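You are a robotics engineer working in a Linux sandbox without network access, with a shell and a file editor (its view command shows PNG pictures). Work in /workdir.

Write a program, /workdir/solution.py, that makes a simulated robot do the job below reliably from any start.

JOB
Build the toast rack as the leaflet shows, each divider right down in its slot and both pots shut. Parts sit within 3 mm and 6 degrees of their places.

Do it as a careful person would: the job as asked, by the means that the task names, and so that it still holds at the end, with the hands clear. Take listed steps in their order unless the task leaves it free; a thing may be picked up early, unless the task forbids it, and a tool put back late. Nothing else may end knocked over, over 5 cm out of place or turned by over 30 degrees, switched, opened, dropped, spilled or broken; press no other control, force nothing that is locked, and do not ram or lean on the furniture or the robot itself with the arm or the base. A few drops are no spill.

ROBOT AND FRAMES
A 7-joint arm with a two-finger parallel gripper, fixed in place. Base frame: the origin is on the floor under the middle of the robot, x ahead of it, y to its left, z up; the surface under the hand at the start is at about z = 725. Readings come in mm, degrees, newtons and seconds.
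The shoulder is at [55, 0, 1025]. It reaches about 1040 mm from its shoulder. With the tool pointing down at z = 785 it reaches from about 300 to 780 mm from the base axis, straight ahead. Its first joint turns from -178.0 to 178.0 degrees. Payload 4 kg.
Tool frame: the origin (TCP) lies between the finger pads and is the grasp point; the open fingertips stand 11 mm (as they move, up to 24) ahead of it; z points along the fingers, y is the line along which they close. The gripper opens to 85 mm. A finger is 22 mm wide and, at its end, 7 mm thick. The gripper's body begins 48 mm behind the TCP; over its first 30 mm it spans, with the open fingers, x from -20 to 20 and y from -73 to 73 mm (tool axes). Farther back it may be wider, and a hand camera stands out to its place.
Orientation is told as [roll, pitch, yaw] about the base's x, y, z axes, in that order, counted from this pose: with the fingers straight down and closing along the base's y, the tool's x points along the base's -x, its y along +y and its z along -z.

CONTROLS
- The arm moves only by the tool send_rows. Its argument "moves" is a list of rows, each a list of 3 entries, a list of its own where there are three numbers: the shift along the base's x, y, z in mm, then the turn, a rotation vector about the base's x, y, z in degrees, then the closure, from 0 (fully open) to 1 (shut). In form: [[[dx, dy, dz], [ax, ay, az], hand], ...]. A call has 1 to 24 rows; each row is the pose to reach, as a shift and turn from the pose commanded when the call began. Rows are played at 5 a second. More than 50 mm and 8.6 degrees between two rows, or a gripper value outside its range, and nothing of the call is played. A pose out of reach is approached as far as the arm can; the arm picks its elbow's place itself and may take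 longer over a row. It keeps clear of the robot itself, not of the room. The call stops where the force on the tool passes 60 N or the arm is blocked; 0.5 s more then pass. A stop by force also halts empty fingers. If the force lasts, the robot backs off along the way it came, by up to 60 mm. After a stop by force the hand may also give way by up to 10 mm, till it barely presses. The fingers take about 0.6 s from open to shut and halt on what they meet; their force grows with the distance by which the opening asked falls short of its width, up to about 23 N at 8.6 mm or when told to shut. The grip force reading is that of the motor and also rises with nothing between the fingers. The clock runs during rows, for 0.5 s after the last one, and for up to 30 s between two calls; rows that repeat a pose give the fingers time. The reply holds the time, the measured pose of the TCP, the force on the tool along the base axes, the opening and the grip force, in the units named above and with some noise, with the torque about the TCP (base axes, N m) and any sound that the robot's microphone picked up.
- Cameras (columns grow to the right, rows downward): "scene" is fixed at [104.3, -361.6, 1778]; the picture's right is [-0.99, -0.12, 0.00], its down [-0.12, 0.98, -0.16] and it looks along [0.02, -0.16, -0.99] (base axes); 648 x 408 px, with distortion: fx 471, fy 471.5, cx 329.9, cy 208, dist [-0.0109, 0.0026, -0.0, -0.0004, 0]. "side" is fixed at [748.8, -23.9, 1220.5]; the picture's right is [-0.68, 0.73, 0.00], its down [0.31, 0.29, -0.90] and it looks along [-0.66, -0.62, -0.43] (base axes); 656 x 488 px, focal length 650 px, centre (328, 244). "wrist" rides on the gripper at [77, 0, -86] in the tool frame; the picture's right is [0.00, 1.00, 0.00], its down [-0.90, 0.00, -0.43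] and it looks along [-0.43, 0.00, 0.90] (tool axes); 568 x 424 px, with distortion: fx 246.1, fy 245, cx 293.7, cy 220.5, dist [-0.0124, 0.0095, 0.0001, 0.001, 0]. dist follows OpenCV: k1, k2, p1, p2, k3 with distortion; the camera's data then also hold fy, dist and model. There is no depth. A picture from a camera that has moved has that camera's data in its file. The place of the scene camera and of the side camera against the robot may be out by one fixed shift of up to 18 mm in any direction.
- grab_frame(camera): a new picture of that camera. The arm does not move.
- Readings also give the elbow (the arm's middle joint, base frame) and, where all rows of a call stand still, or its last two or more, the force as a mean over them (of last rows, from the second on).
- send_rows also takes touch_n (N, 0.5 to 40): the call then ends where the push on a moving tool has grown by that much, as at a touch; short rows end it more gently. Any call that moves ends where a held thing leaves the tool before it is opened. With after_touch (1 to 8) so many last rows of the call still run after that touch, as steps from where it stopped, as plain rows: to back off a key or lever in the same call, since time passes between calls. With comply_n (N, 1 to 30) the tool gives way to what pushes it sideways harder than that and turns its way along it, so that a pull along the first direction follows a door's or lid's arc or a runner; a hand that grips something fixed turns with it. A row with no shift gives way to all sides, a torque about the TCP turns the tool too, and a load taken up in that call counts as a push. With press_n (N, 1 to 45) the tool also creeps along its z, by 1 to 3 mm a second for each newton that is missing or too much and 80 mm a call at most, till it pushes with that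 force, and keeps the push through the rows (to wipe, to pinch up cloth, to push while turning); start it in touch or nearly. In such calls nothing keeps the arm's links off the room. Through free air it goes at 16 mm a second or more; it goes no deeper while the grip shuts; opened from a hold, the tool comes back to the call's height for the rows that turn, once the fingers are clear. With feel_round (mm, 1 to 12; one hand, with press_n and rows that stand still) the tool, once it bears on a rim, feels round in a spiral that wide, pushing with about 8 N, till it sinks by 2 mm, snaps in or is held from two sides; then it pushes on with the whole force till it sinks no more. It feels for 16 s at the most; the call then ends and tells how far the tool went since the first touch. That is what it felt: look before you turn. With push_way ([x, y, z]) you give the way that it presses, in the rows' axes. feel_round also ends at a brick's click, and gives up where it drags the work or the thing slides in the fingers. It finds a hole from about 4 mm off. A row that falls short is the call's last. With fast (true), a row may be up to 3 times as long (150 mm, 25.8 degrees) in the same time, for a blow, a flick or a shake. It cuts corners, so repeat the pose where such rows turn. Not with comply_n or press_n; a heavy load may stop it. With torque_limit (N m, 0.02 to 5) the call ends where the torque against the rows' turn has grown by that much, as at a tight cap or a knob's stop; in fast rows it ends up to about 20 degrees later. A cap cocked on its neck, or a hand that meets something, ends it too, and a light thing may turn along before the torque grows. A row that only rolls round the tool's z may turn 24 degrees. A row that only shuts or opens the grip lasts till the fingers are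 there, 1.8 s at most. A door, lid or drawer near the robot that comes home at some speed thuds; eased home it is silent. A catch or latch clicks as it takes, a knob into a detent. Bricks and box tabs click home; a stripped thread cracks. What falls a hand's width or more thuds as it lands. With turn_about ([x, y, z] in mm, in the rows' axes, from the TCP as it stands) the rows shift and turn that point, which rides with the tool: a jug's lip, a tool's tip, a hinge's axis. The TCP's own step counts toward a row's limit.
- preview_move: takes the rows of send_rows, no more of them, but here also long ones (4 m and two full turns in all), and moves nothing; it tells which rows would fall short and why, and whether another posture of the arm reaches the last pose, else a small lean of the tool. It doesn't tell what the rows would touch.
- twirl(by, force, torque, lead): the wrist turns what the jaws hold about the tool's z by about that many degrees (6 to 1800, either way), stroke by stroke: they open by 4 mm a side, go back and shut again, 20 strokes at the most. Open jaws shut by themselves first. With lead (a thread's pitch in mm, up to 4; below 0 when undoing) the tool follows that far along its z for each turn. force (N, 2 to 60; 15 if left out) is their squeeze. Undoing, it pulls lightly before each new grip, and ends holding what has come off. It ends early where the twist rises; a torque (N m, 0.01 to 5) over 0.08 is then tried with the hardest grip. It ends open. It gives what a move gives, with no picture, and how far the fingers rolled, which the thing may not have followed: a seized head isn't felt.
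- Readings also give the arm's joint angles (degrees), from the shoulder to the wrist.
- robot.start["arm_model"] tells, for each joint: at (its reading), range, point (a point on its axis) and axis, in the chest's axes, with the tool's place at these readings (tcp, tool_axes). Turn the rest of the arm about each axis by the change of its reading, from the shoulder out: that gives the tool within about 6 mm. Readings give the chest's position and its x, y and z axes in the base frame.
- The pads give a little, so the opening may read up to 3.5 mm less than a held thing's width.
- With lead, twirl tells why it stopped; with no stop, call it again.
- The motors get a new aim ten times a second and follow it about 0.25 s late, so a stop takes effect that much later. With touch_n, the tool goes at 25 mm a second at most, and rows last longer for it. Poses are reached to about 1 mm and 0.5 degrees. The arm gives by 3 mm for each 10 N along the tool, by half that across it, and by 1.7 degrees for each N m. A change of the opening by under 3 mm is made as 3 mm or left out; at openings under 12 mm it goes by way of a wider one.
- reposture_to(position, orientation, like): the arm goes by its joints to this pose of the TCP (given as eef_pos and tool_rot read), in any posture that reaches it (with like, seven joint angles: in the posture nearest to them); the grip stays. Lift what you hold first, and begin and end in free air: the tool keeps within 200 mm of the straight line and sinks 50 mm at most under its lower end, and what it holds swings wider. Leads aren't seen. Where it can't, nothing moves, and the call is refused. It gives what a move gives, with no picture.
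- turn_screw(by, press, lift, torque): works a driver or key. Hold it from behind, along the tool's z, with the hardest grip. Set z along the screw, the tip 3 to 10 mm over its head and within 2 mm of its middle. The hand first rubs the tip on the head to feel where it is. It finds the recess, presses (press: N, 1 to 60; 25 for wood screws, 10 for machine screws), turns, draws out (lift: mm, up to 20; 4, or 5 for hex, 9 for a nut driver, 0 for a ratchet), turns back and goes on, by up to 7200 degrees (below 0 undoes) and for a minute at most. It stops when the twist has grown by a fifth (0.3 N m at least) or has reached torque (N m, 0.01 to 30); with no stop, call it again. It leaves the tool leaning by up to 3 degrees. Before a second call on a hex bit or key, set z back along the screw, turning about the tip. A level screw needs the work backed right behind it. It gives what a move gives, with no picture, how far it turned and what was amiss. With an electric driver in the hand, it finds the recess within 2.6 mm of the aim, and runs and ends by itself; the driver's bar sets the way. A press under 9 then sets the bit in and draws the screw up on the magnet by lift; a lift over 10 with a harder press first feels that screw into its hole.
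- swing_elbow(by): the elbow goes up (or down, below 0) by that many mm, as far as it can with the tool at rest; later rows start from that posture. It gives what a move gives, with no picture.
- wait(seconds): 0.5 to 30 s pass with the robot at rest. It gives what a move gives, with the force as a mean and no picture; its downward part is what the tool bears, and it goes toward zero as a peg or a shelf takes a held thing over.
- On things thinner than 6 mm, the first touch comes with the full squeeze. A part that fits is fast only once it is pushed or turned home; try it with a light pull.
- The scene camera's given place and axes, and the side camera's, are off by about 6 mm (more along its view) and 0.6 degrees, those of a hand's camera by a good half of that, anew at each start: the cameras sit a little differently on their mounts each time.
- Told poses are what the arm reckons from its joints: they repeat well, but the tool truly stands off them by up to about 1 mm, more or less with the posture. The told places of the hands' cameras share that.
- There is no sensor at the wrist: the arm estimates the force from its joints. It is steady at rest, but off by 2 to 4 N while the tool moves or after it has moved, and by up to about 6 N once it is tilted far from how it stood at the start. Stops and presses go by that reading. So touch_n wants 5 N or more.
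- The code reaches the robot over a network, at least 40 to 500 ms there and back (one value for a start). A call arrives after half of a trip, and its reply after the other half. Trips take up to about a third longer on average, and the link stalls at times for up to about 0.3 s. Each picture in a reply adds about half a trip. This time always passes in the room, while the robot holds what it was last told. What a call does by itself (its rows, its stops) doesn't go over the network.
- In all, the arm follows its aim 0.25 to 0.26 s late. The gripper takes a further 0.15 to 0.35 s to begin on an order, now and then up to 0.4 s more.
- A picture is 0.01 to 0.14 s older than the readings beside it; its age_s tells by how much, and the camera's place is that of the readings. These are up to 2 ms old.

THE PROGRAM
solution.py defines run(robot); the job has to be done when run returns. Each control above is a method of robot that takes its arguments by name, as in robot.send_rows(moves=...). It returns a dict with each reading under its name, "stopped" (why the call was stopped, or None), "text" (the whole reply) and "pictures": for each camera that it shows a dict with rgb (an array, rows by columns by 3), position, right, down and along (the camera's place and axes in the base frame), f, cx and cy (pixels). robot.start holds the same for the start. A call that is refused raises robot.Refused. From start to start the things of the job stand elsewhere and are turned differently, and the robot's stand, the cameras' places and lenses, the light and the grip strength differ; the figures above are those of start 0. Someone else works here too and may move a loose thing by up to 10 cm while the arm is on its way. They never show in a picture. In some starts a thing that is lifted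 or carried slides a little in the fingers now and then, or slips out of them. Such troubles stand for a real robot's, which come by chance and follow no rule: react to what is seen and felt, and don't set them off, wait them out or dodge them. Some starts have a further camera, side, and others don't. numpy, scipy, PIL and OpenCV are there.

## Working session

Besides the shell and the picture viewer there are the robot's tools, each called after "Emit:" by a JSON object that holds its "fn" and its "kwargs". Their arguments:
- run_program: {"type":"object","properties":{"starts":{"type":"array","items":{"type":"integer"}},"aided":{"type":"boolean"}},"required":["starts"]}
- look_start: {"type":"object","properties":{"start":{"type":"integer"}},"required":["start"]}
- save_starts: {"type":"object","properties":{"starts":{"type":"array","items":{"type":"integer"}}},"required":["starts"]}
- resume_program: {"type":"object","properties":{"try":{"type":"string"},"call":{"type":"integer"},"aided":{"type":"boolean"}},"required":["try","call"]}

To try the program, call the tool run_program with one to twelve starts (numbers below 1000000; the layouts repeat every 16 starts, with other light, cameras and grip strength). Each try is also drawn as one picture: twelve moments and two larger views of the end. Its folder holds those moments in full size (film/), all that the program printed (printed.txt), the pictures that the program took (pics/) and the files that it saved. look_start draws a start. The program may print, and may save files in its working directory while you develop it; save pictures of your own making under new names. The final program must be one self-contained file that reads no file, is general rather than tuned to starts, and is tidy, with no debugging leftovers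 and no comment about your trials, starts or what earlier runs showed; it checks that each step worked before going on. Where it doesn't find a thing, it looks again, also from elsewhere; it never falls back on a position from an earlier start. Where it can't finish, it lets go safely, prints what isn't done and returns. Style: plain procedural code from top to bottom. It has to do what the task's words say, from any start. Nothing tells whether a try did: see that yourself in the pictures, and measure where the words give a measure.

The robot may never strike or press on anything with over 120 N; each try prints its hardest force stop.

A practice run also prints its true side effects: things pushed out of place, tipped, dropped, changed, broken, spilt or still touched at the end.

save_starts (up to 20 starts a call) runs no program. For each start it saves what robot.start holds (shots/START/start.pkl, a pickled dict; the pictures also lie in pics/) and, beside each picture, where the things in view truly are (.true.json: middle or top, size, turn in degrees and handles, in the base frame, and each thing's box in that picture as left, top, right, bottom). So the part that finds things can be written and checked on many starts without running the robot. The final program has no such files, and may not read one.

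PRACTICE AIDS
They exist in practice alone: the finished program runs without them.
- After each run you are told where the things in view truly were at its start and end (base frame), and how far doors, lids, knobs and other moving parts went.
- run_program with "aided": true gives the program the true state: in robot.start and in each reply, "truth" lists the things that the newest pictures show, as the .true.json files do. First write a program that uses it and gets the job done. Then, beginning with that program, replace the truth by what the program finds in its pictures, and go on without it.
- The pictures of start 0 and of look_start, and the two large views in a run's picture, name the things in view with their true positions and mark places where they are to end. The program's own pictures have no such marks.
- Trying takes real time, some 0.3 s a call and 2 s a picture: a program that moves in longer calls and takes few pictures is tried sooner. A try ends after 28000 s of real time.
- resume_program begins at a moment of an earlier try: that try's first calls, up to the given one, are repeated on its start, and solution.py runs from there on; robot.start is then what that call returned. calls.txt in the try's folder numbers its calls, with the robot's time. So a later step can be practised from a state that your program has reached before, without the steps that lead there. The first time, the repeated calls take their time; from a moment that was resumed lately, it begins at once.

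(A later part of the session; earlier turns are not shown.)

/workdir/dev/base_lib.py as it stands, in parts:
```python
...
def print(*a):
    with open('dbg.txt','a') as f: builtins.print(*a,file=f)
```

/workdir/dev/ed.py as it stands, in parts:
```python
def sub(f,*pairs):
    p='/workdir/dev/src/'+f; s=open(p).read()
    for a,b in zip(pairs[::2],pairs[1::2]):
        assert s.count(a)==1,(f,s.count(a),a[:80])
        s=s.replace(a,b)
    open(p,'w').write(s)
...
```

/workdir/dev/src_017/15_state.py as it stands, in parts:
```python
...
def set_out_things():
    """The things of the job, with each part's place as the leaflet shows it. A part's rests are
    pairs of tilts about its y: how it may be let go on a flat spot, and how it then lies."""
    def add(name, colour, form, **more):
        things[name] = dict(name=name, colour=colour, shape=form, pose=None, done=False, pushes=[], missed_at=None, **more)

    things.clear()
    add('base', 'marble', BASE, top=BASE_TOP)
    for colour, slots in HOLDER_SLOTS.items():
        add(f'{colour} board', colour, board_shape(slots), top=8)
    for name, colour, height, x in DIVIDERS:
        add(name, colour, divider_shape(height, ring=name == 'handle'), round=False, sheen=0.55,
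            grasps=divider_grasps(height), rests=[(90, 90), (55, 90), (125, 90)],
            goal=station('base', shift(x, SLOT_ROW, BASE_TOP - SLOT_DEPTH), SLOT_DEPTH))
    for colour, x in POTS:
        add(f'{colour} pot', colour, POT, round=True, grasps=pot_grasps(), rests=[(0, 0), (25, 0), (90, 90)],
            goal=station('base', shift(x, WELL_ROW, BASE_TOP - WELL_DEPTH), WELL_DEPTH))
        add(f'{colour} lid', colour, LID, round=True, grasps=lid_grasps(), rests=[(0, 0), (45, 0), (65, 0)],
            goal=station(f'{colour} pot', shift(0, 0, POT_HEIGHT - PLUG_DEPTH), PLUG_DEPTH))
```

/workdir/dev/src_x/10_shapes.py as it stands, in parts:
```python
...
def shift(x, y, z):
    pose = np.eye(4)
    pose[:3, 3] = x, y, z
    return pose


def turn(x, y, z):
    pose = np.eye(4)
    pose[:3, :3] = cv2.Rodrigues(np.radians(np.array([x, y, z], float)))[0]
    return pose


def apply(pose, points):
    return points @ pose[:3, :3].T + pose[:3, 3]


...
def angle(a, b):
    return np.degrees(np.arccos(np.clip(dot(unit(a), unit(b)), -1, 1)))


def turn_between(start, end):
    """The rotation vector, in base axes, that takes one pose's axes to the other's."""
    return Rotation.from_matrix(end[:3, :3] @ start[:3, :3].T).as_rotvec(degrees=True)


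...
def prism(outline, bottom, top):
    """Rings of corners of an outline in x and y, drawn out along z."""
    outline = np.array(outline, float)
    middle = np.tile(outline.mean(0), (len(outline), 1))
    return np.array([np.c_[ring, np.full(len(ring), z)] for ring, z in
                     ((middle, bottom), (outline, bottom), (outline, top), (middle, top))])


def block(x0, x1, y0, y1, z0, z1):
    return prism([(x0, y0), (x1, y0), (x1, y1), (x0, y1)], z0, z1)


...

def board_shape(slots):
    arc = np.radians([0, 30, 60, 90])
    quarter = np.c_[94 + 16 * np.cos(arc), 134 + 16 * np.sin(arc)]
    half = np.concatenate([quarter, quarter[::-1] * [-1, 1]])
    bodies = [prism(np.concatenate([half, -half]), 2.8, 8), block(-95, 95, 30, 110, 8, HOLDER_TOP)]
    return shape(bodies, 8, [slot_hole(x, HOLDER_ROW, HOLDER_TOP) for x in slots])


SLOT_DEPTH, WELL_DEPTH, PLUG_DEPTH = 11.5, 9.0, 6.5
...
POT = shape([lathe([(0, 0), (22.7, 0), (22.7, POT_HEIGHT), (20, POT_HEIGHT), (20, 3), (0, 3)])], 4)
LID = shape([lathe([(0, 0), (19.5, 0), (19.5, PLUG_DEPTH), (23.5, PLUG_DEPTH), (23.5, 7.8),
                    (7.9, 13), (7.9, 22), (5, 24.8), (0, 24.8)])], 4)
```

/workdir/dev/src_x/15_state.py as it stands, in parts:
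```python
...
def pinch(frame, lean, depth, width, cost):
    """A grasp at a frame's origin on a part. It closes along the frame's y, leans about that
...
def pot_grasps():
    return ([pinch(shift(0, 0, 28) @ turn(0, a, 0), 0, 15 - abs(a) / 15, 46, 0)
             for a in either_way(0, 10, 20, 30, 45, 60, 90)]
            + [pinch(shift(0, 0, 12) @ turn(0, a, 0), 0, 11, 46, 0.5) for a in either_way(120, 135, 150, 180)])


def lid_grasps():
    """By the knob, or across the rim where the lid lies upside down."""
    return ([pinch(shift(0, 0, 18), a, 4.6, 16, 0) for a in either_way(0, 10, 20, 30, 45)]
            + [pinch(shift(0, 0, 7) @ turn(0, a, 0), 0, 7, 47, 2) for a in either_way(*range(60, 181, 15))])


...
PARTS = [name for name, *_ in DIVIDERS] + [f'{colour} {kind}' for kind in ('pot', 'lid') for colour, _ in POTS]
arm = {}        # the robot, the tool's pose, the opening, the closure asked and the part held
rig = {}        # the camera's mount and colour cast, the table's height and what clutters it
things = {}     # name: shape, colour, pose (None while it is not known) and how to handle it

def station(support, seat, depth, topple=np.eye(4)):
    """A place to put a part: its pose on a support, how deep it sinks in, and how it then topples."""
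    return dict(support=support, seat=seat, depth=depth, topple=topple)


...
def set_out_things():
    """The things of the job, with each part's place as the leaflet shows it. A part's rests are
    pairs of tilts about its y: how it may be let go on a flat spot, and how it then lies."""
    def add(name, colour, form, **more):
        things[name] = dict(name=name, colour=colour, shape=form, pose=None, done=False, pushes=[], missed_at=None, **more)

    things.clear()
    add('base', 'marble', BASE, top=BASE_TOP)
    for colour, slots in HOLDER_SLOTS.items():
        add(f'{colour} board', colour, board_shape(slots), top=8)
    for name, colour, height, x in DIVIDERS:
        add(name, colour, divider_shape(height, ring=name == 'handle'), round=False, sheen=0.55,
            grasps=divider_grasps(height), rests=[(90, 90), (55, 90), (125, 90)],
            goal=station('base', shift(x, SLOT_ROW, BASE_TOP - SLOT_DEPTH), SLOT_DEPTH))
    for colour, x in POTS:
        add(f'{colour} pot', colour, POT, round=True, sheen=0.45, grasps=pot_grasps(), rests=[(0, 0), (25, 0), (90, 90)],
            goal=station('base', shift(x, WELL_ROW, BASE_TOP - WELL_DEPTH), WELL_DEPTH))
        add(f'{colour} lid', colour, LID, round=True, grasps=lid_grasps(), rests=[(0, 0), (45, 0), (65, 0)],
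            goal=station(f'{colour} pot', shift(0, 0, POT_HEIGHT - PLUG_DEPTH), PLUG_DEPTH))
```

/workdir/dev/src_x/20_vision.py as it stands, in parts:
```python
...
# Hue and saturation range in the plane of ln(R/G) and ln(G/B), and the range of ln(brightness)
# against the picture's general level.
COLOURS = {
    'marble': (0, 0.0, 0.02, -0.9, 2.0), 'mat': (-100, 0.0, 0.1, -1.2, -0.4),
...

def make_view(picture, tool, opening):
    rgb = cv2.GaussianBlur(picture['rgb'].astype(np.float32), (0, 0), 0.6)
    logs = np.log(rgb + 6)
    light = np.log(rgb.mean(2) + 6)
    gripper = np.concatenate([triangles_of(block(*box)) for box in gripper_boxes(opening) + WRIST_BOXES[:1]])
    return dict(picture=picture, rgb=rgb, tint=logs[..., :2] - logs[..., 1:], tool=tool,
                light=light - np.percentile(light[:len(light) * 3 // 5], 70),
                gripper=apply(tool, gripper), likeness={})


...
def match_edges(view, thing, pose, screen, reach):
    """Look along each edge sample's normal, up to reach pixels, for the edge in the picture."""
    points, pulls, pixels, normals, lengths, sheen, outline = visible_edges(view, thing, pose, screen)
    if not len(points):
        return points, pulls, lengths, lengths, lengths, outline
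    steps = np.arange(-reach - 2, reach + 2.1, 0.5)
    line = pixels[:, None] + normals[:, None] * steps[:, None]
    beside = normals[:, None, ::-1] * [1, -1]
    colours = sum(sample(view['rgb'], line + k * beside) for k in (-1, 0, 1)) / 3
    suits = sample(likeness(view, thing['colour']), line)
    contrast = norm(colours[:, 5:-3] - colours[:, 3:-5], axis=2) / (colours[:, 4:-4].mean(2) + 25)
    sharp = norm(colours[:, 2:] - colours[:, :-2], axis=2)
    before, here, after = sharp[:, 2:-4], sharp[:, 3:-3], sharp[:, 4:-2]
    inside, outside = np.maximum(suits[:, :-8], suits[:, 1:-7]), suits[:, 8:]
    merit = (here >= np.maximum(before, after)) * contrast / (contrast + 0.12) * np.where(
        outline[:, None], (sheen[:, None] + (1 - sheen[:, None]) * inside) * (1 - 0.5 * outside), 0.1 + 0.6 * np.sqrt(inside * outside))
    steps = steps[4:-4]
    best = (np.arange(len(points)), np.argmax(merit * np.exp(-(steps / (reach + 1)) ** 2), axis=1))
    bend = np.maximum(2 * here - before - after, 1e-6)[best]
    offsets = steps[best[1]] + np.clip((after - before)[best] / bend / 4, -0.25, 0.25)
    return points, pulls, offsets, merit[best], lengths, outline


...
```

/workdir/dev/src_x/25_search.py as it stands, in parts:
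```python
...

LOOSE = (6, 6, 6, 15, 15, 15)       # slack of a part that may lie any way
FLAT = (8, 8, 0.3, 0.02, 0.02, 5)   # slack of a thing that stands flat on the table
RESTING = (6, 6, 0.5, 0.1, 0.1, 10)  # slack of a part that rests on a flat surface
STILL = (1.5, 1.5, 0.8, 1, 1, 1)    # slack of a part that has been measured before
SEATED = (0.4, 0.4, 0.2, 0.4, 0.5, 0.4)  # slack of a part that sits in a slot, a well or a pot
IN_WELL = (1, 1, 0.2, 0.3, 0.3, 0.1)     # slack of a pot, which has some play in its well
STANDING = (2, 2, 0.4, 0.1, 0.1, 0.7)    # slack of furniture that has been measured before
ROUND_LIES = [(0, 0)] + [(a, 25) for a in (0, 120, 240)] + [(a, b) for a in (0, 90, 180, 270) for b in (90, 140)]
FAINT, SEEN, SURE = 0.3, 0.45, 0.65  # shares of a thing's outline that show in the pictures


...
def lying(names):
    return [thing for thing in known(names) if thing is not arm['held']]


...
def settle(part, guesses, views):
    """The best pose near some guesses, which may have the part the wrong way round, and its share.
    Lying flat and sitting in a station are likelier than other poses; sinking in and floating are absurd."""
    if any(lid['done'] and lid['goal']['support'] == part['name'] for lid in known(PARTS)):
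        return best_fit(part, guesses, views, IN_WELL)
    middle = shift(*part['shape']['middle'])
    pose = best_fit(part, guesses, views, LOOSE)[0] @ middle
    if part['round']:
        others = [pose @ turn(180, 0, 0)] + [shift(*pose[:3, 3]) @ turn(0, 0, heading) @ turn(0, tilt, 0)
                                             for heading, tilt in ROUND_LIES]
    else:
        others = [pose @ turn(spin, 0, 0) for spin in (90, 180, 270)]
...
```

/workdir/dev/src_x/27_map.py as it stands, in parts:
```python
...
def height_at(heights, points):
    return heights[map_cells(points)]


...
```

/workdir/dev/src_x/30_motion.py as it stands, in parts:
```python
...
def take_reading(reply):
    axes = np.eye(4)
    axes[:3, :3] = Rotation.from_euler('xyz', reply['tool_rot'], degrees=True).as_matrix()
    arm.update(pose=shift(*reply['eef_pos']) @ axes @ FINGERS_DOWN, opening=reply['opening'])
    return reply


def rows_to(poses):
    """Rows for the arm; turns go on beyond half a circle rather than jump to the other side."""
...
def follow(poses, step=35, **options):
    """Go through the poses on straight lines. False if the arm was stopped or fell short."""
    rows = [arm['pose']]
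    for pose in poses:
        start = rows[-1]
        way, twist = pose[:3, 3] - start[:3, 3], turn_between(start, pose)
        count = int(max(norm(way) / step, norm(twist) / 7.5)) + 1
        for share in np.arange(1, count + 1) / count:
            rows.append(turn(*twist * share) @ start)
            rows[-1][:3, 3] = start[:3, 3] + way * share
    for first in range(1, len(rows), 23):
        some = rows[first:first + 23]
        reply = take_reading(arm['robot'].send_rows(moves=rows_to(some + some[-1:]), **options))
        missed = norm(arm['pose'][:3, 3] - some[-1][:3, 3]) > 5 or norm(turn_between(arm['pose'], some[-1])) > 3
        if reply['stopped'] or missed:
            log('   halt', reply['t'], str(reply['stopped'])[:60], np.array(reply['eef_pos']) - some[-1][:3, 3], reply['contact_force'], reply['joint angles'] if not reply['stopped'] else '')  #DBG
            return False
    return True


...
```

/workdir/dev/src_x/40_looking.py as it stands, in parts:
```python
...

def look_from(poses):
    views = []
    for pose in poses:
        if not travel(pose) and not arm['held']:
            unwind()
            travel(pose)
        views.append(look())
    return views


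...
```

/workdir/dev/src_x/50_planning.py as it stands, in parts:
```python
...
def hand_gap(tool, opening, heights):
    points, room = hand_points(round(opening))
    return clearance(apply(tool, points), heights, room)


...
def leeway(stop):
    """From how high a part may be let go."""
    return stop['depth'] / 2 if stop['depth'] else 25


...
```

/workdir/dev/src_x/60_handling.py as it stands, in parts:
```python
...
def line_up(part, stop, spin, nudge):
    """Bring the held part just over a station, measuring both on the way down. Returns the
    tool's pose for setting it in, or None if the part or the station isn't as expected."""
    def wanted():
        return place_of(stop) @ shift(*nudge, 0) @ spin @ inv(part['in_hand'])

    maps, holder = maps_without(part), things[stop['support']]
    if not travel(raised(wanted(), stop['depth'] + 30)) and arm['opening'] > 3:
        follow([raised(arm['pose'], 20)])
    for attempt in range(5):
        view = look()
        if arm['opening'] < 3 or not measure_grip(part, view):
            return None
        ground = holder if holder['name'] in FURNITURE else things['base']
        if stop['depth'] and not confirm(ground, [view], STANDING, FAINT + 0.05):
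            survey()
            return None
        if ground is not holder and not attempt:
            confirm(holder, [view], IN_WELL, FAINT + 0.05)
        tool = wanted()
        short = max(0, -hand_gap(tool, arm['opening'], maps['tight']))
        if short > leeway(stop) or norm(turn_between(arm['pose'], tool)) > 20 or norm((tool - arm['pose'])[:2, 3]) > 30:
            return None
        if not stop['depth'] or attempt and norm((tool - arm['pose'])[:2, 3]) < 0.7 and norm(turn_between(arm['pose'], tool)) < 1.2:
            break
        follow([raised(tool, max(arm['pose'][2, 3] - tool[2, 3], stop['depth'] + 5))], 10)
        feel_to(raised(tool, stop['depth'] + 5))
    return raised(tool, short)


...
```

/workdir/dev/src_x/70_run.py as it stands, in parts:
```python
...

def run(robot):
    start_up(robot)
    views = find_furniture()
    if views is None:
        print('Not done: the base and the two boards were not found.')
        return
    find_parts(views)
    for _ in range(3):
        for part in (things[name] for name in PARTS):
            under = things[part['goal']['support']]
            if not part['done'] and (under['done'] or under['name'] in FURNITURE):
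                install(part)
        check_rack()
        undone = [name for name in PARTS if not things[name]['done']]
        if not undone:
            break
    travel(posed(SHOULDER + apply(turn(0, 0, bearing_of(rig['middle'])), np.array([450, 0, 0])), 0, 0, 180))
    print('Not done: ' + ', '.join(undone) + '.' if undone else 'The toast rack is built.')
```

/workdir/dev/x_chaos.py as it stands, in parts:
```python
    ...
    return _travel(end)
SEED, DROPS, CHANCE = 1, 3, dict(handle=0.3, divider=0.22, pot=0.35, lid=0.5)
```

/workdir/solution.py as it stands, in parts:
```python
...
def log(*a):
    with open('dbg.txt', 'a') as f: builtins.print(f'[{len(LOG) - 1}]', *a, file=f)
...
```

```bash
cd /workdir/dev; rm -rf src_x; cat build.py; python build.py final; awk 'length>120 {print FILENAME": "FNR": "length": "$0}' src/*.py | grep -v '#DBG'; python - <<'E'
import ast,re
s=open('/workdir/solution.py').read(); t=ast.parse(s)
names=[n.name for n in t.body if isinstance(n,ast.FunctionDef)]+[x.id for n in t.body if isinstance(n,ast.Assign) for tt in n.targets for x in ast.walk(tt) if isinstance(x,ast.Name)]
print('unused',[n for n in names if len(re.findall(r'\b'+n+r'\b',s))<2])
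print('nodoc',[n.name for n in t.body if isinstance(n,ast.FunctionDef) and not ast.get_docstring(n) and n.end_lineno-n.lineno>4])
for f in ast.walk(t):
    if isinstance(f,ast.FunctionDef):
        st={x.id for x in ast.walk(f) if isinstance(x,ast.Name) and isinstance(x.ctx,ast.Store)}|{a.arg for a in f.args.args}
        ld={x.id for x in ast.walk(f) if isinstance(x,ast.Name) and isinstance(x.ctx,ast.Load)}
        if st-ld-{'_'}: print(f.name,'unused',st-ld-{'_'})
        if st&set(names): print(f.name,'shadows',st&set(names))
print(len(s.split('\n')))
E
```

```text
import glob,sys
mode=sys.argv[1]
parts=[open(f).read().rstrip('\n')+'\n' for f in sorted(glob.glob('/workdir/dev/src/*.py'))]
s='\n\n'.join(parts)
if mode=='final': s=''.join(l for l in s.splitlines(True) if not l.rstrip().endswith('#DBG'))
else:
    s+=open('/workdir/dev/devtail.py').read()
    for extra in sys.argv[2:]: s+=open(f'/workdir/dev/{extra}.py').read()
compile(s,'solution.py','exec'); open('/workdir/solution.py','w').write(s); print(len(s.splitlines()),'lines')
1547 lines
src/10_shapes.py: 140: 122:     bodies = [np.concatenate([prism(face, -3, 3)[:2], prism(outline, bevel - 3, 3 - bevel)[1:3], prism(face, -3, 3)[2:]]),
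src/15_state.py: 67: 122:         grasps.append(pinch(shift(0, 0, height / 2) @ turn(a, 0, 0) @ turn(0, 0, 90) @ shift(0, 0, rim - 12), 0, 9, 6, 4))
src/15_state.py: 127: 123:         things[name] = dict(name=name, colour=colour, shape=form, pose=None, done=False, pushes=[], missed_at=None, **more)
src/20_vision.py: 155: 136:         outline[:, None], (sheen[:, None] + (1 - sheen[:, None]) * inside) * (1 - 0.5 * outside), 0.1 + 0.6 * np.sqrt(inside * outside))
src/25_search.py: 197: 123:         if close and not any(norm(other['pose'][:3, 3] - pose[:3, 3]) < 10 for other in lying(PARTS) if other is not part):
src/27_map.py: 56: 122:     blots, number = ndimage.label(ndimage.binary_opening(extent & ~ours & (count > 0) & (wood + mat < 0.4), iterations=2))
src/50_planning.py: 144: 127:         way, (ahead, aside, _) = apply(turn(0, 0, heading), np.array([40, 0, 0])), apply(turn(0, 0, -heading), skin - middle).T
src/50_planning.py: 149: 126:             move = shift(*contact + way) @ turn(*np.degrees(np.cross(lever, way) / (1000 + lever @ lever))) @ shift(*-contact)
src/50_planning.py: 151: 125:             barred = np.mean((height_at(maps['tight'], moved) > moved[:, 2] + 4) | (height_at(rig['table top'], moved) == 0))
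src/60_handling.py: 117: 132:         if not stop['depth'] or attempt and norm((tool - arm['pose'])[:2, 3]) < 0.7 and norm(turn_between(arm['pose'], tool)) < 1.2:
unused ['run']
nodoc ['board_shape', 'make_view', 'look_from', 'run']
station shadows {'support'}
1548
```

```bash
cd /workdir/dev; export OMP_NUM_THREADS=1 OPENBLAS_NUM_THREADS=1; python - <<'E'
from ed import *
sub('10_shapes.py',
"""    bodies = [np.concatenate([prism(face, -3, 3)[:2], prism(outline, bevel - 3, 3 - bevel)[1:3], prism(face, -3, 3)[2:]]),
              block(-22, 22, 0, SLOT_DEPTH + bevel, -2.9, 2.9)]
""","""    flats, rim = prism(face, -3, 3), prism(outline, bevel - 3, 3 - bevel)
    bodies = [np.concatenate([flats[:2], rim[1:3], flats[2:]]), block(-22, 22, 0, SLOT_DEPTH + bevel, -2.9, 2.9)]
""",
"def board_shape(slots):\n","def board_shape(slots):\n    \"\"\"A prep board, without its dark lower bevel, and the slotted holder on it.\"\"\"\n")
sub('15_state.py',
"        grasps.append(pinch(shift(0, 0, height / 2) @ turn(a, 0, 0) @ turn(0, 0, 90) @ shift(0, 0, rim - 12), 0, 9, 6, 4))\n",
"        across = shift(0, 0, height / 2) @ turn(a, 0, 0) @ turn(0, 0, 90)\n        grasps.append(pinch(across @ shift(0, 0, rim - 12), 0, 9, 6, 4))\n",
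"        things[name] = dict(name=name, colour=colour, shape=form, pose=None, done=False, pushes=[], missed_at=None, **more)\n",
"        things[name] = dict(name=name, colour=colour, shape=form, pose=None, done=False,\n                            pushes=[], missed_at=None, **more)\n",
"""def station(support, seat, depth, topple=np.eye(4)):
    \"\"\"A place to put a part: its pose on a support, how deep it sinks in, and how it then topples.\"\"\"
    return dict(support=support, seat=seat, depth=depth, topple=topple)""",
"""def station(on, seat, depth, topple=np.eye(4)):
    \"\"\"A place to put a part: its pose on some thing, how deep it sinks in, and how it then topples.\"\"\"
    return dict(on=on, seat=seat, depth=depth, topple=topple)""",
"""        add(f'{colour} pot', colour, POT, round=True, grasps=pot_grasps(), rests=[(0, 0), (25, 0), (90, 90)],
""","""        add(f'{colour} pot', colour, POT, round=True, sheen=0.3,
            grasps=pot_grasps(), rests=[(0, 0), (25, 0), (90, 90)],
""",
"""        add(f'{colour} lid', colour, LID, round=True, grasps=lid_grasps(), rests=[(0, 0), (45, 0), (65, 0)],
""","""        add(f'{colour} lid', colour, LID, round=True, sheen=0.1,
            grasps=lid_grasps(), rests=[(0, 0), (45, 0), (65, 0)],
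""",
"""    pairs of tilts about its y: how it may be let go on a flat spot, and how it then lies.\"\"\"""",
"""    pairs of tilts about its y: how it may be let go on a flat spot, and how it then lies.
    Its sheen is how much of its colour it may lose at a glancing angle.\"\"\"""",
"rig = {}        # the camera's mount and colour cast, the table's height and what clutters it",
"rig = {}        # the camera's mount and colour cast; the table's height, its top and what clutters it")
sub('20_vision.py',
"""    merit = (here >= np.maximum(before, after)) * contrast / (contrast + 0.12) * np.where(
        outline[:, None], (sheen[:, None] + (1 - sheen[:, None]) * inside) * (1 - 0.5 * outside), 0.1 + 0.6 * np.sqrt(inside * outside))
""","""    as_outline = (sheen[:, None] + (1 - sheen[:, None]) * inside) * (1 - 0.5 * outside)
    as_crease = 0.1 + 0.6 * np.sqrt(inside * outside)
    merit = ((here >= np.maximum(before, after)) * contrast / (contrast + 0.12)
             * np.where(outline[:, None], as_outline, as_crease))
""",
"def make_view(picture, tool, opening):\n","def make_view(picture, tool, opening):\n    \"\"\"A wrist picture made ready for fitting, with the tool's pose and the gripper's triangles.\"\"\"\n",
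"# against the picture's general level.\n","# against the picture's general level. Some colours have a second range where the camera clips them.\n")
sub('25_search.py',
"""LOOSE = (6, 6, 6, 15, 15, 15)       # slack of a part that may lie any way
FLAT = (8, 8, 0.3, 0.02, 0.02, 5)   # slack of a thing that stands flat on the table
RESTING = (6, 6, 0.5, 0.1, 0.1, 10)  # slack of a part that rests on a flat surface
STILL = (1.5, 1.5, 0.8, 1, 1, 1)    # slack of a part that has been measured before
SEATED = (0.4, 0.4, 0.2, 0.4, 0.5, 0.4)  # slack of a part that sits in a slot, a well or a pot
IN_WELL = (1, 1, 0.2, 0.3, 0.3, 0.1)     # slack of a pot, which has some play in its well
STANDING = (2, 2, 0.4, 0.1, 0.1, 0.7)    # slack of furniture that has been measured before
ROUND_LIES = [(0, 0)] + [(a, 25) for a in (0, 120, 240)] + [(a, b) for a in (0, 90, 180, 270) for b in (90, 140)]
FAINT, SEEN, SURE = 0.3, 0.45, 0.65  # shares of a thing's outline that show in the pictures
""","""# The slack, as three shifts and three turns, that a fit leaves to:
LOOSE = (6, 6, 6, 15, 15, 15)               # a part that may lie any way
RESTING = (6, 6, 0.5, 0.1, 0.1, 10)         # a part that rests on a flat surface
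STILL = (1.5, 1.5, 0.8, 1, 1, 1)            # a part that has been measured before
SEATED = (0.4, 0.4, 0.2, 0.4, 0.5, 0.4)     # a part that sits in a slot, a well or a pot
IN_WELL = (1, 1, 0.2, 0.3, 0.3, 0.1)        # a pot, which has some play in its well
FLAT = (8, 8, 0.3, 0.02, 0.02, 5)           # the base or a board, flat on the table
STANDING = (2, 2, 0.4, 0.1, 0.1, 0.7)       # the base or a board that has been measured before

FAINT, SEEN, SURE = 0.3, 0.45, 0.65         # shares of a thing's outline that show in the pictures

# Headings and tilts in which a pot or a lid may come to lie.
ROUND_LIES = [(0, 0)] + [(a, 25) for a in (0, 120, 240)] + [(a, b) for a in (0, 90, 180, 270) for b in (90, 140)]
""",
"""        if close and not any(norm(other['pose'][:3, 3] - pose[:3, 3]) < 10 for other in lying(PARTS) if other is not part):
""","""        taken = any(norm((other['pose'] - pose)[:3, 3]) < 10 for other in lying(PARTS) if other is not part)
        if close and not taken:
""")
sub('27_map.py',
"""    blots, number = ndimage.label(ndimage.binary_opening(extent & ~ours & (count > 0) & (wood + mat < 0.4), iterations=2))
""","""    strange = extent & ~ours & (count > 0) & (wood + mat < 0.4)
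    blots, number = ndimage.label(ndimage.binary_opening(strange, iterations=2))
""")
sub('30_motion.py',
"""        reply = take_reading(arm['robot'].send_rows(moves=rows_to(some + some[-1:]), **options))
""","""        try:
            reply = take_reading(arm['robot'].send_rows(moves=rows_to(some + some[-1:]), **options))
        except arm['robot'].Refused:
            log('   halt refused')  #DBG
            return False
""",
"False if the arm was stopped or fell short.","False if the arm refused, was stopped or fell short.")
sub('40_looking.py',
"def look_from(poses):\n","def look_from(poses):\n    \"\"\"One view from each pose, or from as near to it as the arm gets.\"\"\"\n")
sub('50_planning.py',
"""        way, (ahead, aside, _) = apply(turn(0, 0, heading), np.array([40, 0, 0])), apply(turn(0, 0, -heading), skin - middle).T
""","""        way = apply(turn(0, 0, heading), np.array([40, 0, 0]))
        ahead, aside, _ = apply(turn(0, 0, -heading), skin - middle).T
""",
"""            move = shift(*contact + way) @ turn(*np.degrees(np.cross(lever, way) / (1000 + lever @ lever))) @ shift(*-contact)
""","""            swivel = np.degrees(np.cross(lever, way) / (1000 + lever @ lever))
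            move = shift(*contact + way) @ turn(*swivel) @ shift(*-contact)
""",
"""            barred = np.mean((height_at(maps['tight'], moved) > moved[:, 2] + 4) | (height_at(rig['table top'], moved) == 0))
""","""            barred = np.mean((height_at(maps['tight'], moved) > moved[:, 2] + 4)
                             | (height_at(rig['table top'], moved) == 0))
""")
sub('60_handling.py',
"""        short = max(0, -hand_gap(tool, arm['opening'], maps['tight']))
        if short > leeway(stop) or norm(turn_between(arm['pose'], tool)) > 20 or norm((tool - arm['pose'])[:2, 3]) > 30:
            return None
        if not stop['depth'] or attempt and norm((tool - arm['pose'])[:2, 3]) < 0.7 and norm(turn_between(arm['pose'], tool)) < 1.2:
            break
""","""        short = max(0, -hand_gap(tool, arm['opening'], maps['tight']))
        aside, askew = norm((tool - arm['pose'])[:2, 3]), norm(turn_between(arm['pose'], tool))
        if short > leeway(stop) or aside > 30 or askew > 20:
            return None
        if not stop['depth'] or (attempt and aside < 0.7 and askew < 1.2):
            break
""")
sub('70_run.py',"def run(robot):\n","def run(robot):\n    \"\"\"Find everything, put the parts in one by one, and go over whatever the check finds amiss.\"\"\"\n")
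import glob
for f in glob.glob('src/*.py'):
    s=open(f).read(); open(f,'w').write(s.replace("['support']","['on']"))
E
grep -n "\['support'\]" *.py | head; awk 'length>120 {print FILENAME": "FNR": "length}' src/*.py | head -0; sed -i 's/^SEED, DROPS, CHANCE = 1, 3/SEED, DROPS, CHANCE = 3, 3/' x_chaos.py; python build.py final; awk 'length>120' ../solution.py; cp ../solution.py final_018.py; python build.py dev x_chaos
```

```text
1571 lines
1645 lines
```

Emit:
{"fn": "run_program", "kwargs": {"starts": [55,57,58,59,60,61,62,63], "aided": true}}

```text
start 55: the program ran to its end; ended at 944 s after 519 calls; force stops 0; side effects: none; picture: runs/018_start55/film.png
truly, at the start (base frame, mm): toast rack base middle [10.0, -520.0, 735.0], turned -60.0 degrees; brass ring handle middle [-260.0, -589.0, 800.0], turned -173.0 degrees; tall walnut divider middle [305.0, -639.0, 780.0], turned 178.0 degrees; tall walnut divider middle [209.0, -635.0, 780.0], turned 178.0 degrees; medium cherry divider middle [353.0, -641.0, 772.0], turned 178.0 degrees; medium cherry divider middle [-308.0, -595.0, 772.0], turned -173.0 degrees; low maple divider middle [257.0, -637.0, 765.0], turned 178.0 degrees; low maple divider middle [-213.0, -583.0, 765.0], turned -173.0 degrees; yellow butter pot middle [-201.0, -409.0, 751.0], turned -137.0 degrees; yellow pot lid middle [219.0, -352.0, 737.0], turned 173.0 degrees; red jam pot middle [228.0, -478.0, 751.0], turned -141.0 degrees; red pot lid middle [-374.0, -371.0, 742.0], turned 32.0 degrees; pink prep board middle [284.0, -568.0, 736.0], turned 178.0 degrees
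truly, at the end (base frame, mm): toast rack base middle [10.0, -520.0, 735.0], turned -60.0 degrees; brass ring handle middle [42.0, -502.0, 797.0], turned -60.0 degrees; tall walnut divider middle [54.0, -524.0, 777.0], turned 120.0 degrees; tall walnut divider middle [29.0, -480.0, 777.0], turned -60.0 degrees; medium cherry divider middle [67.0, -545.0, 769.0], turned -60.0 degrees; medium cherry divider middle [17.0, -459.0, 769.0], turned -60.0 degrees; low maple divider middle [79.0, -567.0, 762.0], turned 120.0 degrees; low maple divider middle [5.0, -437.0, 762.0], turned -60.0 degrees; yellow butter pot middle [-50.0, -503.0, 754.0], turned -144.0 degrees; yellow pot lid middle [-50.0, -503.0, 778.0], turned 142.0 degrees; red jam pot middle [-4.0, -581.0, 754.0], turned 72.0 degrees; red pot lid middle [-4.0, -581.0, 778.0], turned 71.0 degrees; purple prep board middle [-269.0, -519.0, 736.0], turned -173.0 degrees; pink prep board middle [284.0, -568.0, 736.0], turned 178.0 degrees
The toast rack is built.

start 57: the program ran to its end; ended at 1256 s after 562 calls; force stops 0; side effects: none; picture: runs/018_start57/film.png
truly, at the start (base frame, mm): toast rack base middle [13.0, -451.0, 735.0], turned 164.0 degrees; brass ring handle middle [-274.0, -552.0, 800.0], turned 171.0 degrees; tall walnut divider middle [302.0, -516.0, 780.0], turned -180.0 degrees; tall walnut divider middle [206.0, -516.0, 780.0], turned -180.0 degrees; medium cherry divider middle [350.0, -516.0, 772.0], turned -180.0 degrees; medium cherry divider middle [-322.0, -544.0, 772.0], turned 171.0 degrees; low maple divider middle [254.0, -516.0, 765.0], turned -180.0 degrees; low maple divider middle [-227.0, -559.0, 765.0], turned 171.0 degrees;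 yellow butter pot middle [-247.0, -339.0, 751.0], turned -114.0 degrees; yellow pot lid middle [398.0, -593.0, 743.0], turned -102.0 degrees; red jam pot middle [232.0, -371.0, 751.0], turned -180.0 degrees; red pot lid middle [-375.0, -413.0, 742.0], turned 147.0 degrees; purple prep board middle [-263.0, -483.0, 736.0], turned 171.0 degrees
truly, at the end (base frame, mm): toast rack base middle [14.0, -451.0, 735.0], turned 164.0 degrees; brass ring handle middle [4.0, -486.0, 797.0], turned 164.0 degrees; tall walnut divider middle [28.0, -493.0, 777.0], turned 164.0 degrees; tall walnut divider middle [-21.0, -479.0, 777.0], turned -16.0 degrees; medium cherry divider middle [51.0, -500.0, 769.0], turned 164.0 degrees; medium cherry divider middle [-45.0, -472.0, 769.0], turned 164.0 degrees; low maple divider middle [75.0, -508.0, 762.0], turned 164.0 degrees; low maple divider middle [-69.0, -465.0, 762.0], turned 164.0 degrees; yellow butter pot middle [68.0, -424.0, 754.0], turned -78.0 degrees; yellow pot lid middle [68.0, -423.0, 778.0], turned -146.0 degrees; red jam pot middle [-18.0, -398.0, 754.0], turned 142.0 degrees; red pot lid middle [-18.0, -397.0, 778.0], turned -83.0 degrees; pink prep board middle [278.0, -446.0, 736.0], turned -180.0 degrees; purple prep board middle [-263.0, -483.0, 736.0], turned 171.0 degrees; toast rack leaflet middle [-10.0, -840.0, 858.0], turned -178.0 degrees
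The toast rack is built.

start 58: the program ran to its end; ended at 8908 s after 5037 calls; force stops 0; side effects: none; picture: runs/018_start58/film.png
truly, at the start (base frame, mm): toast rack base middle [106.0, -553.0, 735.0], turned -128.0 degrees; brass ring handle middle [-152.0, -522.0, 800.0], turned -178.0 degrees; tall walnut divider middle [410.0, -603.0, 780.0], turned -178.0 degrees; tall walnut divider middle [314.0, -607.0, 780.0], turned -178.0 degrees; medium cherry divider middle [458.0, -601.0, 772.0], turned -178.0 degrees; medium cherry divider middle [-200.0, -523.0, 772.0], turned -178.0 degrees; low maple divider middle [362.0, -605.0, 765.0], turned -178.0 degrees; low maple divider middle [-104.0, -520.0, 765.0], turned -178.0 degrees; yellow butter pot middle [-111.0, -310.0, 751.0], turned -143.0 degrees; yellow pot lid middle [322.0, -531.0, 745.0], turned 14.0 degrees; red jam pot middle [324.0, -424.0, 751.0], turned -122.0 degrees; red pot lid middle [-242.0, -602.0, 745.0], turned 142.0 degrees; pink prep board middle [383.0, -534.0, 736.0], turned -178.0 degrees
truly, at the end (base frame, mm): toast rack base middle [106.0, -553.0, 735.0], turned -128.0 degrees; brass ring handle middle [135.0, -576.0, 797.0], turned -128.0 degrees; tall walnut divider middle [150.0, -556.0, 777.0], turned 52.0 degrees; tall walnut divider middle [119.0, -595.0, 777.0], turned 52.0 degrees; medium cherry divider middle [165.0, -536.0, 769.0], turned 52.0 degrees; medium cherry divider middle [104.0, -615.0, 769.0], turned -128.0 degrees; low maple divider middle [181.0, -516.0, 762.0], turned -128.0 degrees; low maple divider middle [88.0, -635.0, 762.0], turned -128.0 degrees; yellow butter pot middle [99.0, -492.0, 754.0], turned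 -133.0 degrees; yellow pot lid middle [401.0, -475.0, 745.0], turned 79.0 degrees; red jam pot middle [44.0, -563.0, 754.0], turned -79.0 degrees; red pot lid middle [44.0, -563.0, 778.0], turned 158.0 degrees; purple prep board middle [-154.0, -452.0, 736.0], turned -178.0 degrees; pink prep board middle [383.0, -534.0, 736.0], turned -178.0 degrees; toast rack leaflet middle [100.0, -835.0, 858.0], turned -178.0 degrees
Not done: yellow pot, yellow lid.

start 59: the program ran to its end; ended at 1196 s after 624 calls; force stops 0; side effects: none; picture: runs/018_start59/film.png
truly, at the start (base frame, mm): toast rack base middle [176.0, -550.0, 735.0], turned 76.0 degrees; brass ring handle middle [-115.0, -606.0, 800.0], turned -173.0 degrees; tall walnut divider middle [465.0, -625.0, 780.0], turned -177.0 degrees; tall walnut divider middle [369.0, -630.0, 780.0], turned -177.0 degrees; medium cherry divider middle [513.0, -623.0, 772.0], turned -177.0 degrees; medium cherry divider middle [-163.0, -611.0, 772.0], turned -173.0 degrees; low maple divider middle [417.0, -628.0, 765.0], turned -177.0 degrees; low maple divider middle [-67.0, -600.0, 765.0], turned -173.0 degrees; yellow butter pot middle [-92.0, -366.0, 748.0], turned 21.0 degrees; yellow pot lid middle [500.0, -446.0, 745.0], turned -106.0 degrees; red jam pot middle [365.0, -449.0, 751.0], turned -167.0 degrees; red pot lid middle [-79.0, -689.0, 743.0], turned -58.0 degrees; pink prep board middle [438.0, -557.0, 736.0], turned -177.0 degrees
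truly, at the end (base frame, mm): toast rack base middle [176.0, -550.0, 735.0], turned 76.0 degrees; brass ring handle middle [141.0, -541.0, 797.0], turned -104.0 degrees; tall walnut divider middle [147.0, -517.0, 777.0], turned 76.0 degrees; tall walnut divider middle [135.0, -565.0, 777.0], turned -104.0 degrees; medium cherry divider middle [153.0, -492.0, 769.0], turned 75.0 degrees; medium cherry divider middle [129.0, -589.0, 769.0], turned -104.0 degrees; low maple divider middle [159.0, -468.0, 762.0], turned 76.0 degrees; low maple divider middle [122.0, -614.0, 762.0], turned -104.0 degrees; yellow butter pot middle [206.0, -605.0, 754.0], turned 77.0 degrees; yellow pot lid middle [205.0, -605.0, 778.0], turned -131.0 degrees; red jam pot middle [228.0, -517.0, 754.0], turned -135.0 degrees; red pot lid middle [228.0, -517.0, 778.0], turned -145.0 degrees; purple prep board middle [-124.0, -536.0, 736.0], turned -173.0 degrees; pink prep board middle [438.0, -557.0, 736.0], turned -177.0 degrees
The toast rack is built.

start 60: the program ran to its end; ended at 1817 s after 934 calls; force stops 0; side effects: none; picture: runs/018_start60/film.png
truly, at the start (base frame, mm): toast rack base middle [35.0, -628.0, 735.0], turned -15.0 degrees; brass ring handle middle [-219.0, -600.0, 800.0], turned -176.0 degrees; tall walnut divider middle [356.0, -568.0, 780.0], turned 176.0 degrees; tall walnut divider middle [260.0, -560.0, 780.0], turned 176.0 degrees; medium cherry divider middle [404.0, -571.0, 772.0], turned 176.0 degrees; medium cherry divider middle [-267.0, -603.0, 772.0], turned -176.0 degrees; low maple divider middle [308.0, -564.0, 765.0], turned 176.0 degrees; low maple divider middle [-171.0, -596.0, 765.0], turned -176.0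 degrees; yellow butter pot middle [-149.0, -499.0, 751.0], turned -103.0 degrees; yellow pot lid middle [363.0, -662.0, 742.0], turned -136.0 degrees; red jam pot middle [288.0, -367.0, 751.0], turned -104.0 degrees; red pot lid middle [-229.0, -434.0, 745.0], turned -87.0 degrees; pink prep board middle [337.0, -496.0, 736.0], turned 176.0 degrees
truly, at the end (base frame, mm): toast rack base middle [35.0, -628.0, 735.0], turned -16.0 degrees; brass ring handle middle [45.0, -593.0, 797.0], turned -16.0 degrees; tall walnut divider middle [69.0, -600.0, 777.0], turned 164.0 degrees; tall walnut divider middle [21.0, -587.0, 777.0], turned -16.0 degrees; medium cherry divider middle [93.0, -607.0, 769.0], turned 164.0 degrees; medium cherry divider middle [-3.0, -580.0, 769.0], turned 164.0 degrees; low maple divider middle [117.0, -613.0, 762.0], turned -16.0 degrees; low maple divider middle [-27.0, -573.0, 762.0], turned -16.0 degrees; yellow butter pot middle [-19.0, -657.0, 754.0], turned -165.0 degrees; yellow pot lid middle [-20.0, -657.0, 778.0], turned -133.0 degrees; red jam pot middle [67.0, -681.0, 754.0], turned -138.0 degrees; red pot lid middle [66.0, -681.0, 778.0], turned -51.0 degrees; pink prep board middle [337.0, -496.0, 736.0], turned 176.0 degrees; purple prep board middle [-224.0, -530.0, 736.0], turned -176.0 degrees
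The toast rack is built.

start 61: the program ran to its end; ended at 1138 s after 619 calls; force stops 0; side effects: none; picture: runs/018_start61/film.png
truly, at the start (base frame, mm): toast rack base middle [37.0, -608.0, 735.0], turned 91.0 degrees; brass ring handle middle [-220.0, -611.0, 800.0], turned -172.0 degrees; tall walnut divider middle [325.0, -593.0, 780.0], turned 174.0 degrees; tall walnut divider middle [230.0, -583.0, 780.0], turned 174.0 degrees; medium cherry divider middle [373.0, -598.0, 772.0], turned 174.0 degrees; medium cherry divider middle [-267.0, -617.0, 772.0], turned -172.0 degrees; low maple divider middle [278.0, -588.0, 765.0], turned 174.0 degrees; low maple divider middle [-172.0, -604.0, 765.0], turned -172.0 degrees; yellow butter pot middle [-241.0, -475.0, 751.0], turned -61.0 degrees; yellow pot lid middle [353.0, -425.0, 745.0], turned 67.0 degrees; red jam pot middle [272.0, -413.0, 751.0], turned 150.0 degrees; red pot lid middle [-169.0, -369.0, 742.0], turned -148.0 degrees; purple prep board middle [-229.0, -541.0, 736.0], turned -172.0 degrees; yellow beaker middle [-450.0, -635.0, 769.0], turned -180.0 degrees
truly, at the end (base frame, mm): toast rack base middle [37.0, -608.0, 735.0], turned 91.0 degrees; brass ring handle middle [1.0, -608.0, 797.0], turned -89.0 degrees; tall walnut divider middle [1.0, -633.0, 777.0], turned 91.0 degrees; tall walnut divider middle [0.0, -583.0, 777.0], turned 91.0 degrees; medium cherry divider middle [0.0, -558.0, 769.0], turned 91.0 degrees; medium cherry divider middle [2.0, -658.0, 769.0], turned 91.0 degrees; low maple divider middle [0.0, -533.0, 762.0], turned 91.0 degrees; low maple divider middle [2.0, -683.0, 762.0], turned -89.0 degrees; yellow butter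 pot middle [80.0, -653.0, 754.0], turned 42.0 degrees; yellow pot lid middle [80.0, -653.0, 778.0], turned 38.0 degrees; red jam pot middle [79.0, -563.0, 754.0], turned -165.0 degrees; red pot lid middle [79.0, -562.0, 778.0], turned -104.0 degrees; pink prep board middle [309.0, -521.0, 736.0], turned 174.0 degrees; purple prep board middle [-229.0, -541.0, 736.0], turned -172.0 degrees; toast rack leaflet middle [-55.0, -827.0, 858.0], turned -180.0 degrees
The toast rack is built.

start 62: the program ran to its end; ended at 999 s after 551 calls; force stops 0; side effects: none; picture: runs/018_start62/film.png
truly, at the start (base frame, mm): toast rack base middle [272.0, -308.0, 735.0], turned -68.0 degrees; brass ring handle middle [197.0, -599.0, 800.0], turned -122.0 degrees; tall walnut divider middle [596.0, -248.0, 780.0], turned -139.0 degrees; tall walnut divider middle [524.0, -311.0, 780.0], turned -139.0 degrees; medium cherry divider middle [632.0, -216.0, 772.0], turned -139.0 degrees; medium cherry divider middle [171.0, -640.0, 772.0], turned -122.0 degrees; low maple divider middle [560.0, -279.0, 765.0], turned -139.0 degrees; low maple divider middle [222.0, -558.0, 765.0], turned -122.0 degrees; yellow butter pot middle [136.0, -511.0, 751.0], turned -51.0 degrees; yellow pot lid middle [483.0, -41.0, 743.0], turned -12.0 degrees; red jam pot middle [434.0, -176.0, 751.0], turned 176.0 degrees; red pot lid middle [46.0, -432.0, 745.0], turned -25.0 degrees; pink prep board middle [532.0, -211.0, 736.0], turned -139.0 degrees; purple prep board middle [137.0, -562.0, 736.0], turned -122.0 degrees; toast rack leaflet middle [540.0, -687.0, 858.0], turned -133.0 degrees
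truly, at the end (base frame, mm): toast rack base middle [272.0, -308.0, 735.0], turned -68.0 degrees; brass ring handle middle [306.0, -294.0, 797.0], turned -68.0 degrees; tall walnut divider middle [296.0, -272.0, 777.0], turned 112.0 degrees; tall walnut divider middle [315.0, -318.0, 777.0], turned 112.0 degrees; medium cherry divider middle [286.0, -248.0, 769.0], turned 113.0 degrees; medium cherry divider middle [325.0, -341.0, 769.0], turned -67.0 degrees; low maple divider middle [277.0, -225.0, 762.0], turned 113.0 degrees; low maple divider middle [334.0, -364.0, 762.0], turned -67.0 degrees; yellow butter pot middle [216.0, -283.0, 754.0], turned -107.0 degrees; yellow pot lid middle [216.0, -282.0, 778.0], turned -77.0 degrees; red jam pot middle [250.0, -366.0, 754.0], turned 46.0 degrees; red pot lid middle [249.0, -366.0, 778.0], turned -1.0 degrees; purple prep board middle [137.0, -562.0, 736.0], turned -122.0 degrees; pink prep board middle [532.0, -211.0, 736.0], turned -139.0 degrees; toast rack leaflet middle [540.0, -687.0, 858.0], turned -133.0 degrees
The toast rack is built.

start 63: the program ran to its end; ended at 1008 s after 567 calls; force stops 0; side effects: none; picture: runs/018_start63/film.png
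truly, at the start (base frame, mm): toast rack base middle [156.0, -546.0, 735.0], turned -166.0 degrees; brass ring handle middle [-134.0, -528.0, 800.0], turned -176.0 degrees; tall walnut divider middle [451.0, -559.0, 780.0], turned -172.0 degrees; tall walnut divider middle [356.0, -572.0, 780.0], turned -172.0 degrees; medium cherry divider middle [499.0, -552.0, 772.0], turned -172.0 degrees; medium cherry divider middle [-181.0, -532.0, 772.0], turned -176.0 degrees; low maple divider middle [404.0, -565.0, 765.0], turned -172.0 degrees; low maple divider middle [-86.0, -525.0, 765.0], turned -176.0 degrees; yellow butter pot middle [-21.0, -372.0, 748.0], turned 57.0 degrees; yellow pot lid middle [442.0, -328.0, 743.0], turned -42.0 degrees; red jam pot middle [331.0, -359.0, 751.0], turned 66.0 degrees; red pot lid middle [-150.0, -327.0, 745.0], turned 103.0 degrees; pink prep board middle [418.0, -493.0, 736.0], turned -172.0 degrees
truly, at the end (base frame, mm): toast rack base middle [156.0, -546.0, 735.0], turned -166.0 degrees; brass ring handle middle [164.0, -581.0, 797.0], turned -166.0 degrees; tall walnut divider middle [189.0, -576.0, 777.0], turned 14.0 degrees; tall walnut divider middle [140.0, -588.0, 777.0], turned 14.0 degrees; medium cherry divider middle [213.0, -569.0, 769.0], turned 14.0 degrees; medium cherry divider middle [116.0, -594.0, 769.0], turned -166.0 degrees; low maple divider middle [238.0, -563.0, 762.0], turned -166.0 degrees; low maple divider middle [92.0, -600.0, 762.0], turned -166.0 degrees; yellow butter pot middle [190.0, -494.0, 754.0], turned 6.0 degrees; yellow pot lid middle [190.0, -494.0, 778.0], turned -137.0 degrees; red jam pot middle [102.0, -517.0, 754.0], turned -48.0 degrees; red pot lid middle [101.0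, -516.0, 778.0], turned 142.0 degrees; purple prep board middle [-139.0, -458.0, 736.0], turned -176.0 degrees; pink prep board middle [418.0, -493.0, 736.0], turned -172.0 degrees
The toast rack is built.
```

```bash
cd /workdir/dev; python sm.py 018 | cut -c1-1100
```

```text
018_start55  |8:H CHAOS ABANDON0.0 ;10 HALT(short) UNW i.8 L-0.2 |23:LTD L-0.0 |27:RTD L-0.3 |32:LMD L-0.8 |36:RMD s L-2.9 |41:LLD L-0.3 |45:RLD L0.4 |49:YP i.82 CHAOS ABANDON0.0 ;54 i.82 L0.1 |68:RP i.84 CHAOS ABANDON0.0 ;73 i.76 L1.0 |86:YL i.76 L1.8 |93:RL i.78 L1.9 real 750 cpu 98
018_start57  |8:H CHAOS ABANDON0.0 ;10 i.81 SPARE L0.8 ;21 i.85 L0.0 |28:LTD L0.2 |32:RTD L8.4 L-0.5 |38:LMD CHAOS ABANDON0.0 ;40 i.82 L0.3 |53:RMD L-0.3 |57:LLD L0.1 |61:RLD L0.2 |65:YP i.76 L0.5 |73:RP i.85 L0.2 |81:YL i.81 CHAOS ABANDON0.0 ;86 i.73 L2.1 |100:RL i.76 L2.8 real 947 cpu 134
018_start58  |8:H L-0.1 |12:LTD L0.2 |17:RTD CHAOS ABANDON0.0 ;19 i.88 SPARE L1.7 ;30 i.87 SPARE L1.1 ;36 i.8 L0.5 |44:LMD s L-1.3 |48:RMD L-0.0 |53:LLD L-0.3 |57:RLD L-4.8 |61:YP i.83 L-0.2 |68:RP i.8 CHAOS ABANDON0.0 ;73 i.76 L0.2 |86:YL i.68 CHAOS ABANDON0.0 ;91 |109:RL i.67 L1.2 |119:YP i.77 SPARE L2.4 ;124 i.71 L0.4 |131:YL i.51 ;141 i.52 i.54 SPARE s L-6.9 ;155 i.32 i.7 L7.4 L7.4 L7.5 L7.4 L7.4 L7.2 L7.3 L7.4 L7.3 L7.2 L7.3 ABANDON16.1 ;188 i.72 L7.1 L6.8 L6.7 L6.8 L6.8 L6.8 L6.7 L6.9 L7.0 L7.1 L6.7 ABANDON16.1 ;228 i.71 L7.7 L7.3 L7.3 L7.0 L7.2 L7.1 L7.2 L7.4 L7.2 L7.2 L7.4 ABANDON16.1 ;266 i.72 L7.2 L6.9 L7.2 L7.2 L7.0 L7.1 L7.0 L7.1 L7.0 L7.1 L7.2 ABANDON16.1 ;307 i.68 L7.2 L7.3 L7.0 L7.2 L7.3 L7.0 L7.0 L7.2 L7.3 L7.2 L7.2 ABANDON15.6 ;343 i.71 L7.2 L6.9 L6.9 L7.1 L7.0 L7.1 L7.1 L6.9 L7.1 L7.0 L6.9 ABANDON16.1 ;377 i.71 L8.0 L7.1 L7.1 L7.2 L7.5 L7.3 L7.5 L7.7 L7.8 L7.6 L7.9 ABANDON15.6 ;412 i.7 L7.1 L7.1 L6.8 L6.7 L6.6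 L7.3 L7.0 L7.2 L7.0 L6.7 L6.9 ABANDON16.1 ;446 i.7 L7.7 L7.0 L6.9 L6.9 L7.1 L7.2 L7.2 L7.5 L7.2 L6.9 L7.2 ABANDON15.6 ;485 i.72 L6.9 L6.8 L7.2 L7.1 L6.9 L7.1 
018_start59  |8:H L0.0 |12:LTD L0.1 |16:RTD L-0.3 |20:LMD L0.1 |25:RMD L-0.6 |29:LLD s L0.5 |33:RLD CHAOS ABANDON0.0 ;35 i.78 SPARE L8.4 SPARE L8.4 SPARE L9.0 SPARE L8.7 SPARE L10.9 SPARE L0.1 ;57 i.81 L9.7 L8.7 L-0.4 |68:YP i.86 L0.2 |75:RP i.77 L-0.2 |82:YL i.76 CHAOS ABANDON0.0 ;87 i.77 L1.3 |100:RL i.72 CHAOS ABANDON0.0 ;105 i.71 L1.8 real 1042 cpu 199
018_start60  |8:H L0.1 |12:LTD L-0.2 |16:RTD L7.4 L-0.7 |22:LMD L-1.6 |26:RMD L7.9 L-0.0 |33:LLD CHAOS ABANDON0.0 ;35 i.56 i.22 i.0 i.11 s L9.2 L7.6 L9.2 L8.7 L9.0 L10.5 L11.8 L11.7 L8.7 L8.7 s L7.4 ABANDON56.4 ;81 i.77 SPARE L0.9 ;92 i.75 p p p SPARE L0.8 ;98 i.79 L-0.1 |105:RLD CHAOS ABANDON0.0 ;107 i.7 SPARE s L10.1 SPARE L10.2 SPARE s L10.3 SPARE s s L10.4 SPARE s s L11.4 SPARE L1.8 ;132 i.73 L-0.2 |140:YP i.74 CHAOS ABANDON0.0 ;145 i.77 L0.5 |158:RP i.76 L-0.2 |165:YL i.76 L1.1 |172:RL i.65 L1.2 real 1528 cpu 315
018_start61  |8:H L0.2 |12:LTD L-0.5 |17:RTD L-0.2 |21:LMD CHAOS ABANDON0.0 ;23 i.23 i.27 i.7 SPARE L-0.8 ;46 i.81 SPARE L0.9 ;53 i.72 L0.6 |60:RMD L9.1 L-0.5 |66:LLD L-2.7 |70:RLD s L0.3 |74:YP i.61 s L0.2 |81:RP i.69 CHAOS ABANDON0.0 ;86 i.7 L0.0 |99:YL i.66 L0.8 |106:RL i.7 CHAOS ABANDON0.0 ;111 i.66 L1.4 real 958 cpu 155
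018_start62  |8:H CHAOS ABANDON0.0 ;10 i.46 i.23 i.65 L0.3 |35:LTD L-0.2 |39:RTD L-0.2 |43:LMD L-0.2 |48:RMD L0.0 |52:LLD L-0.1 |57:RLD L0.3 |62:YP i.7 CHAOS ABANDON0.0 ;67 i.83 L1.1 |80:RP i.76 CHAOS ABANDON0.0 ;85 i.76 L0.9 |98:YL i.74 L2.2 |105:RL i.69 L1.1 real 846 cpu 136
018_start63  |8:H L-0.0 |12:LTD L0.1 ;16 i.66 |19:RTD L-0.4 |23:LMD L0.0 |27:RMD L-3.2 |31:LLD L0.1 ;35 i.68 |38:RLD L0.1 |46:YP i.73 L1.0 ;53 i.61 |56:RP i.61 CHAOS ABANDON0.0 ;61 i.66 L5.1 L4.8 ;76 i.68 |79:YL i.67 CHAOS ABANDON0.0 ;84 i.59 L0.9 |98:RL i.62 CHAOS ABANDON0.0 ;103 i.56 s L1.6 real 853 cpu 133
```

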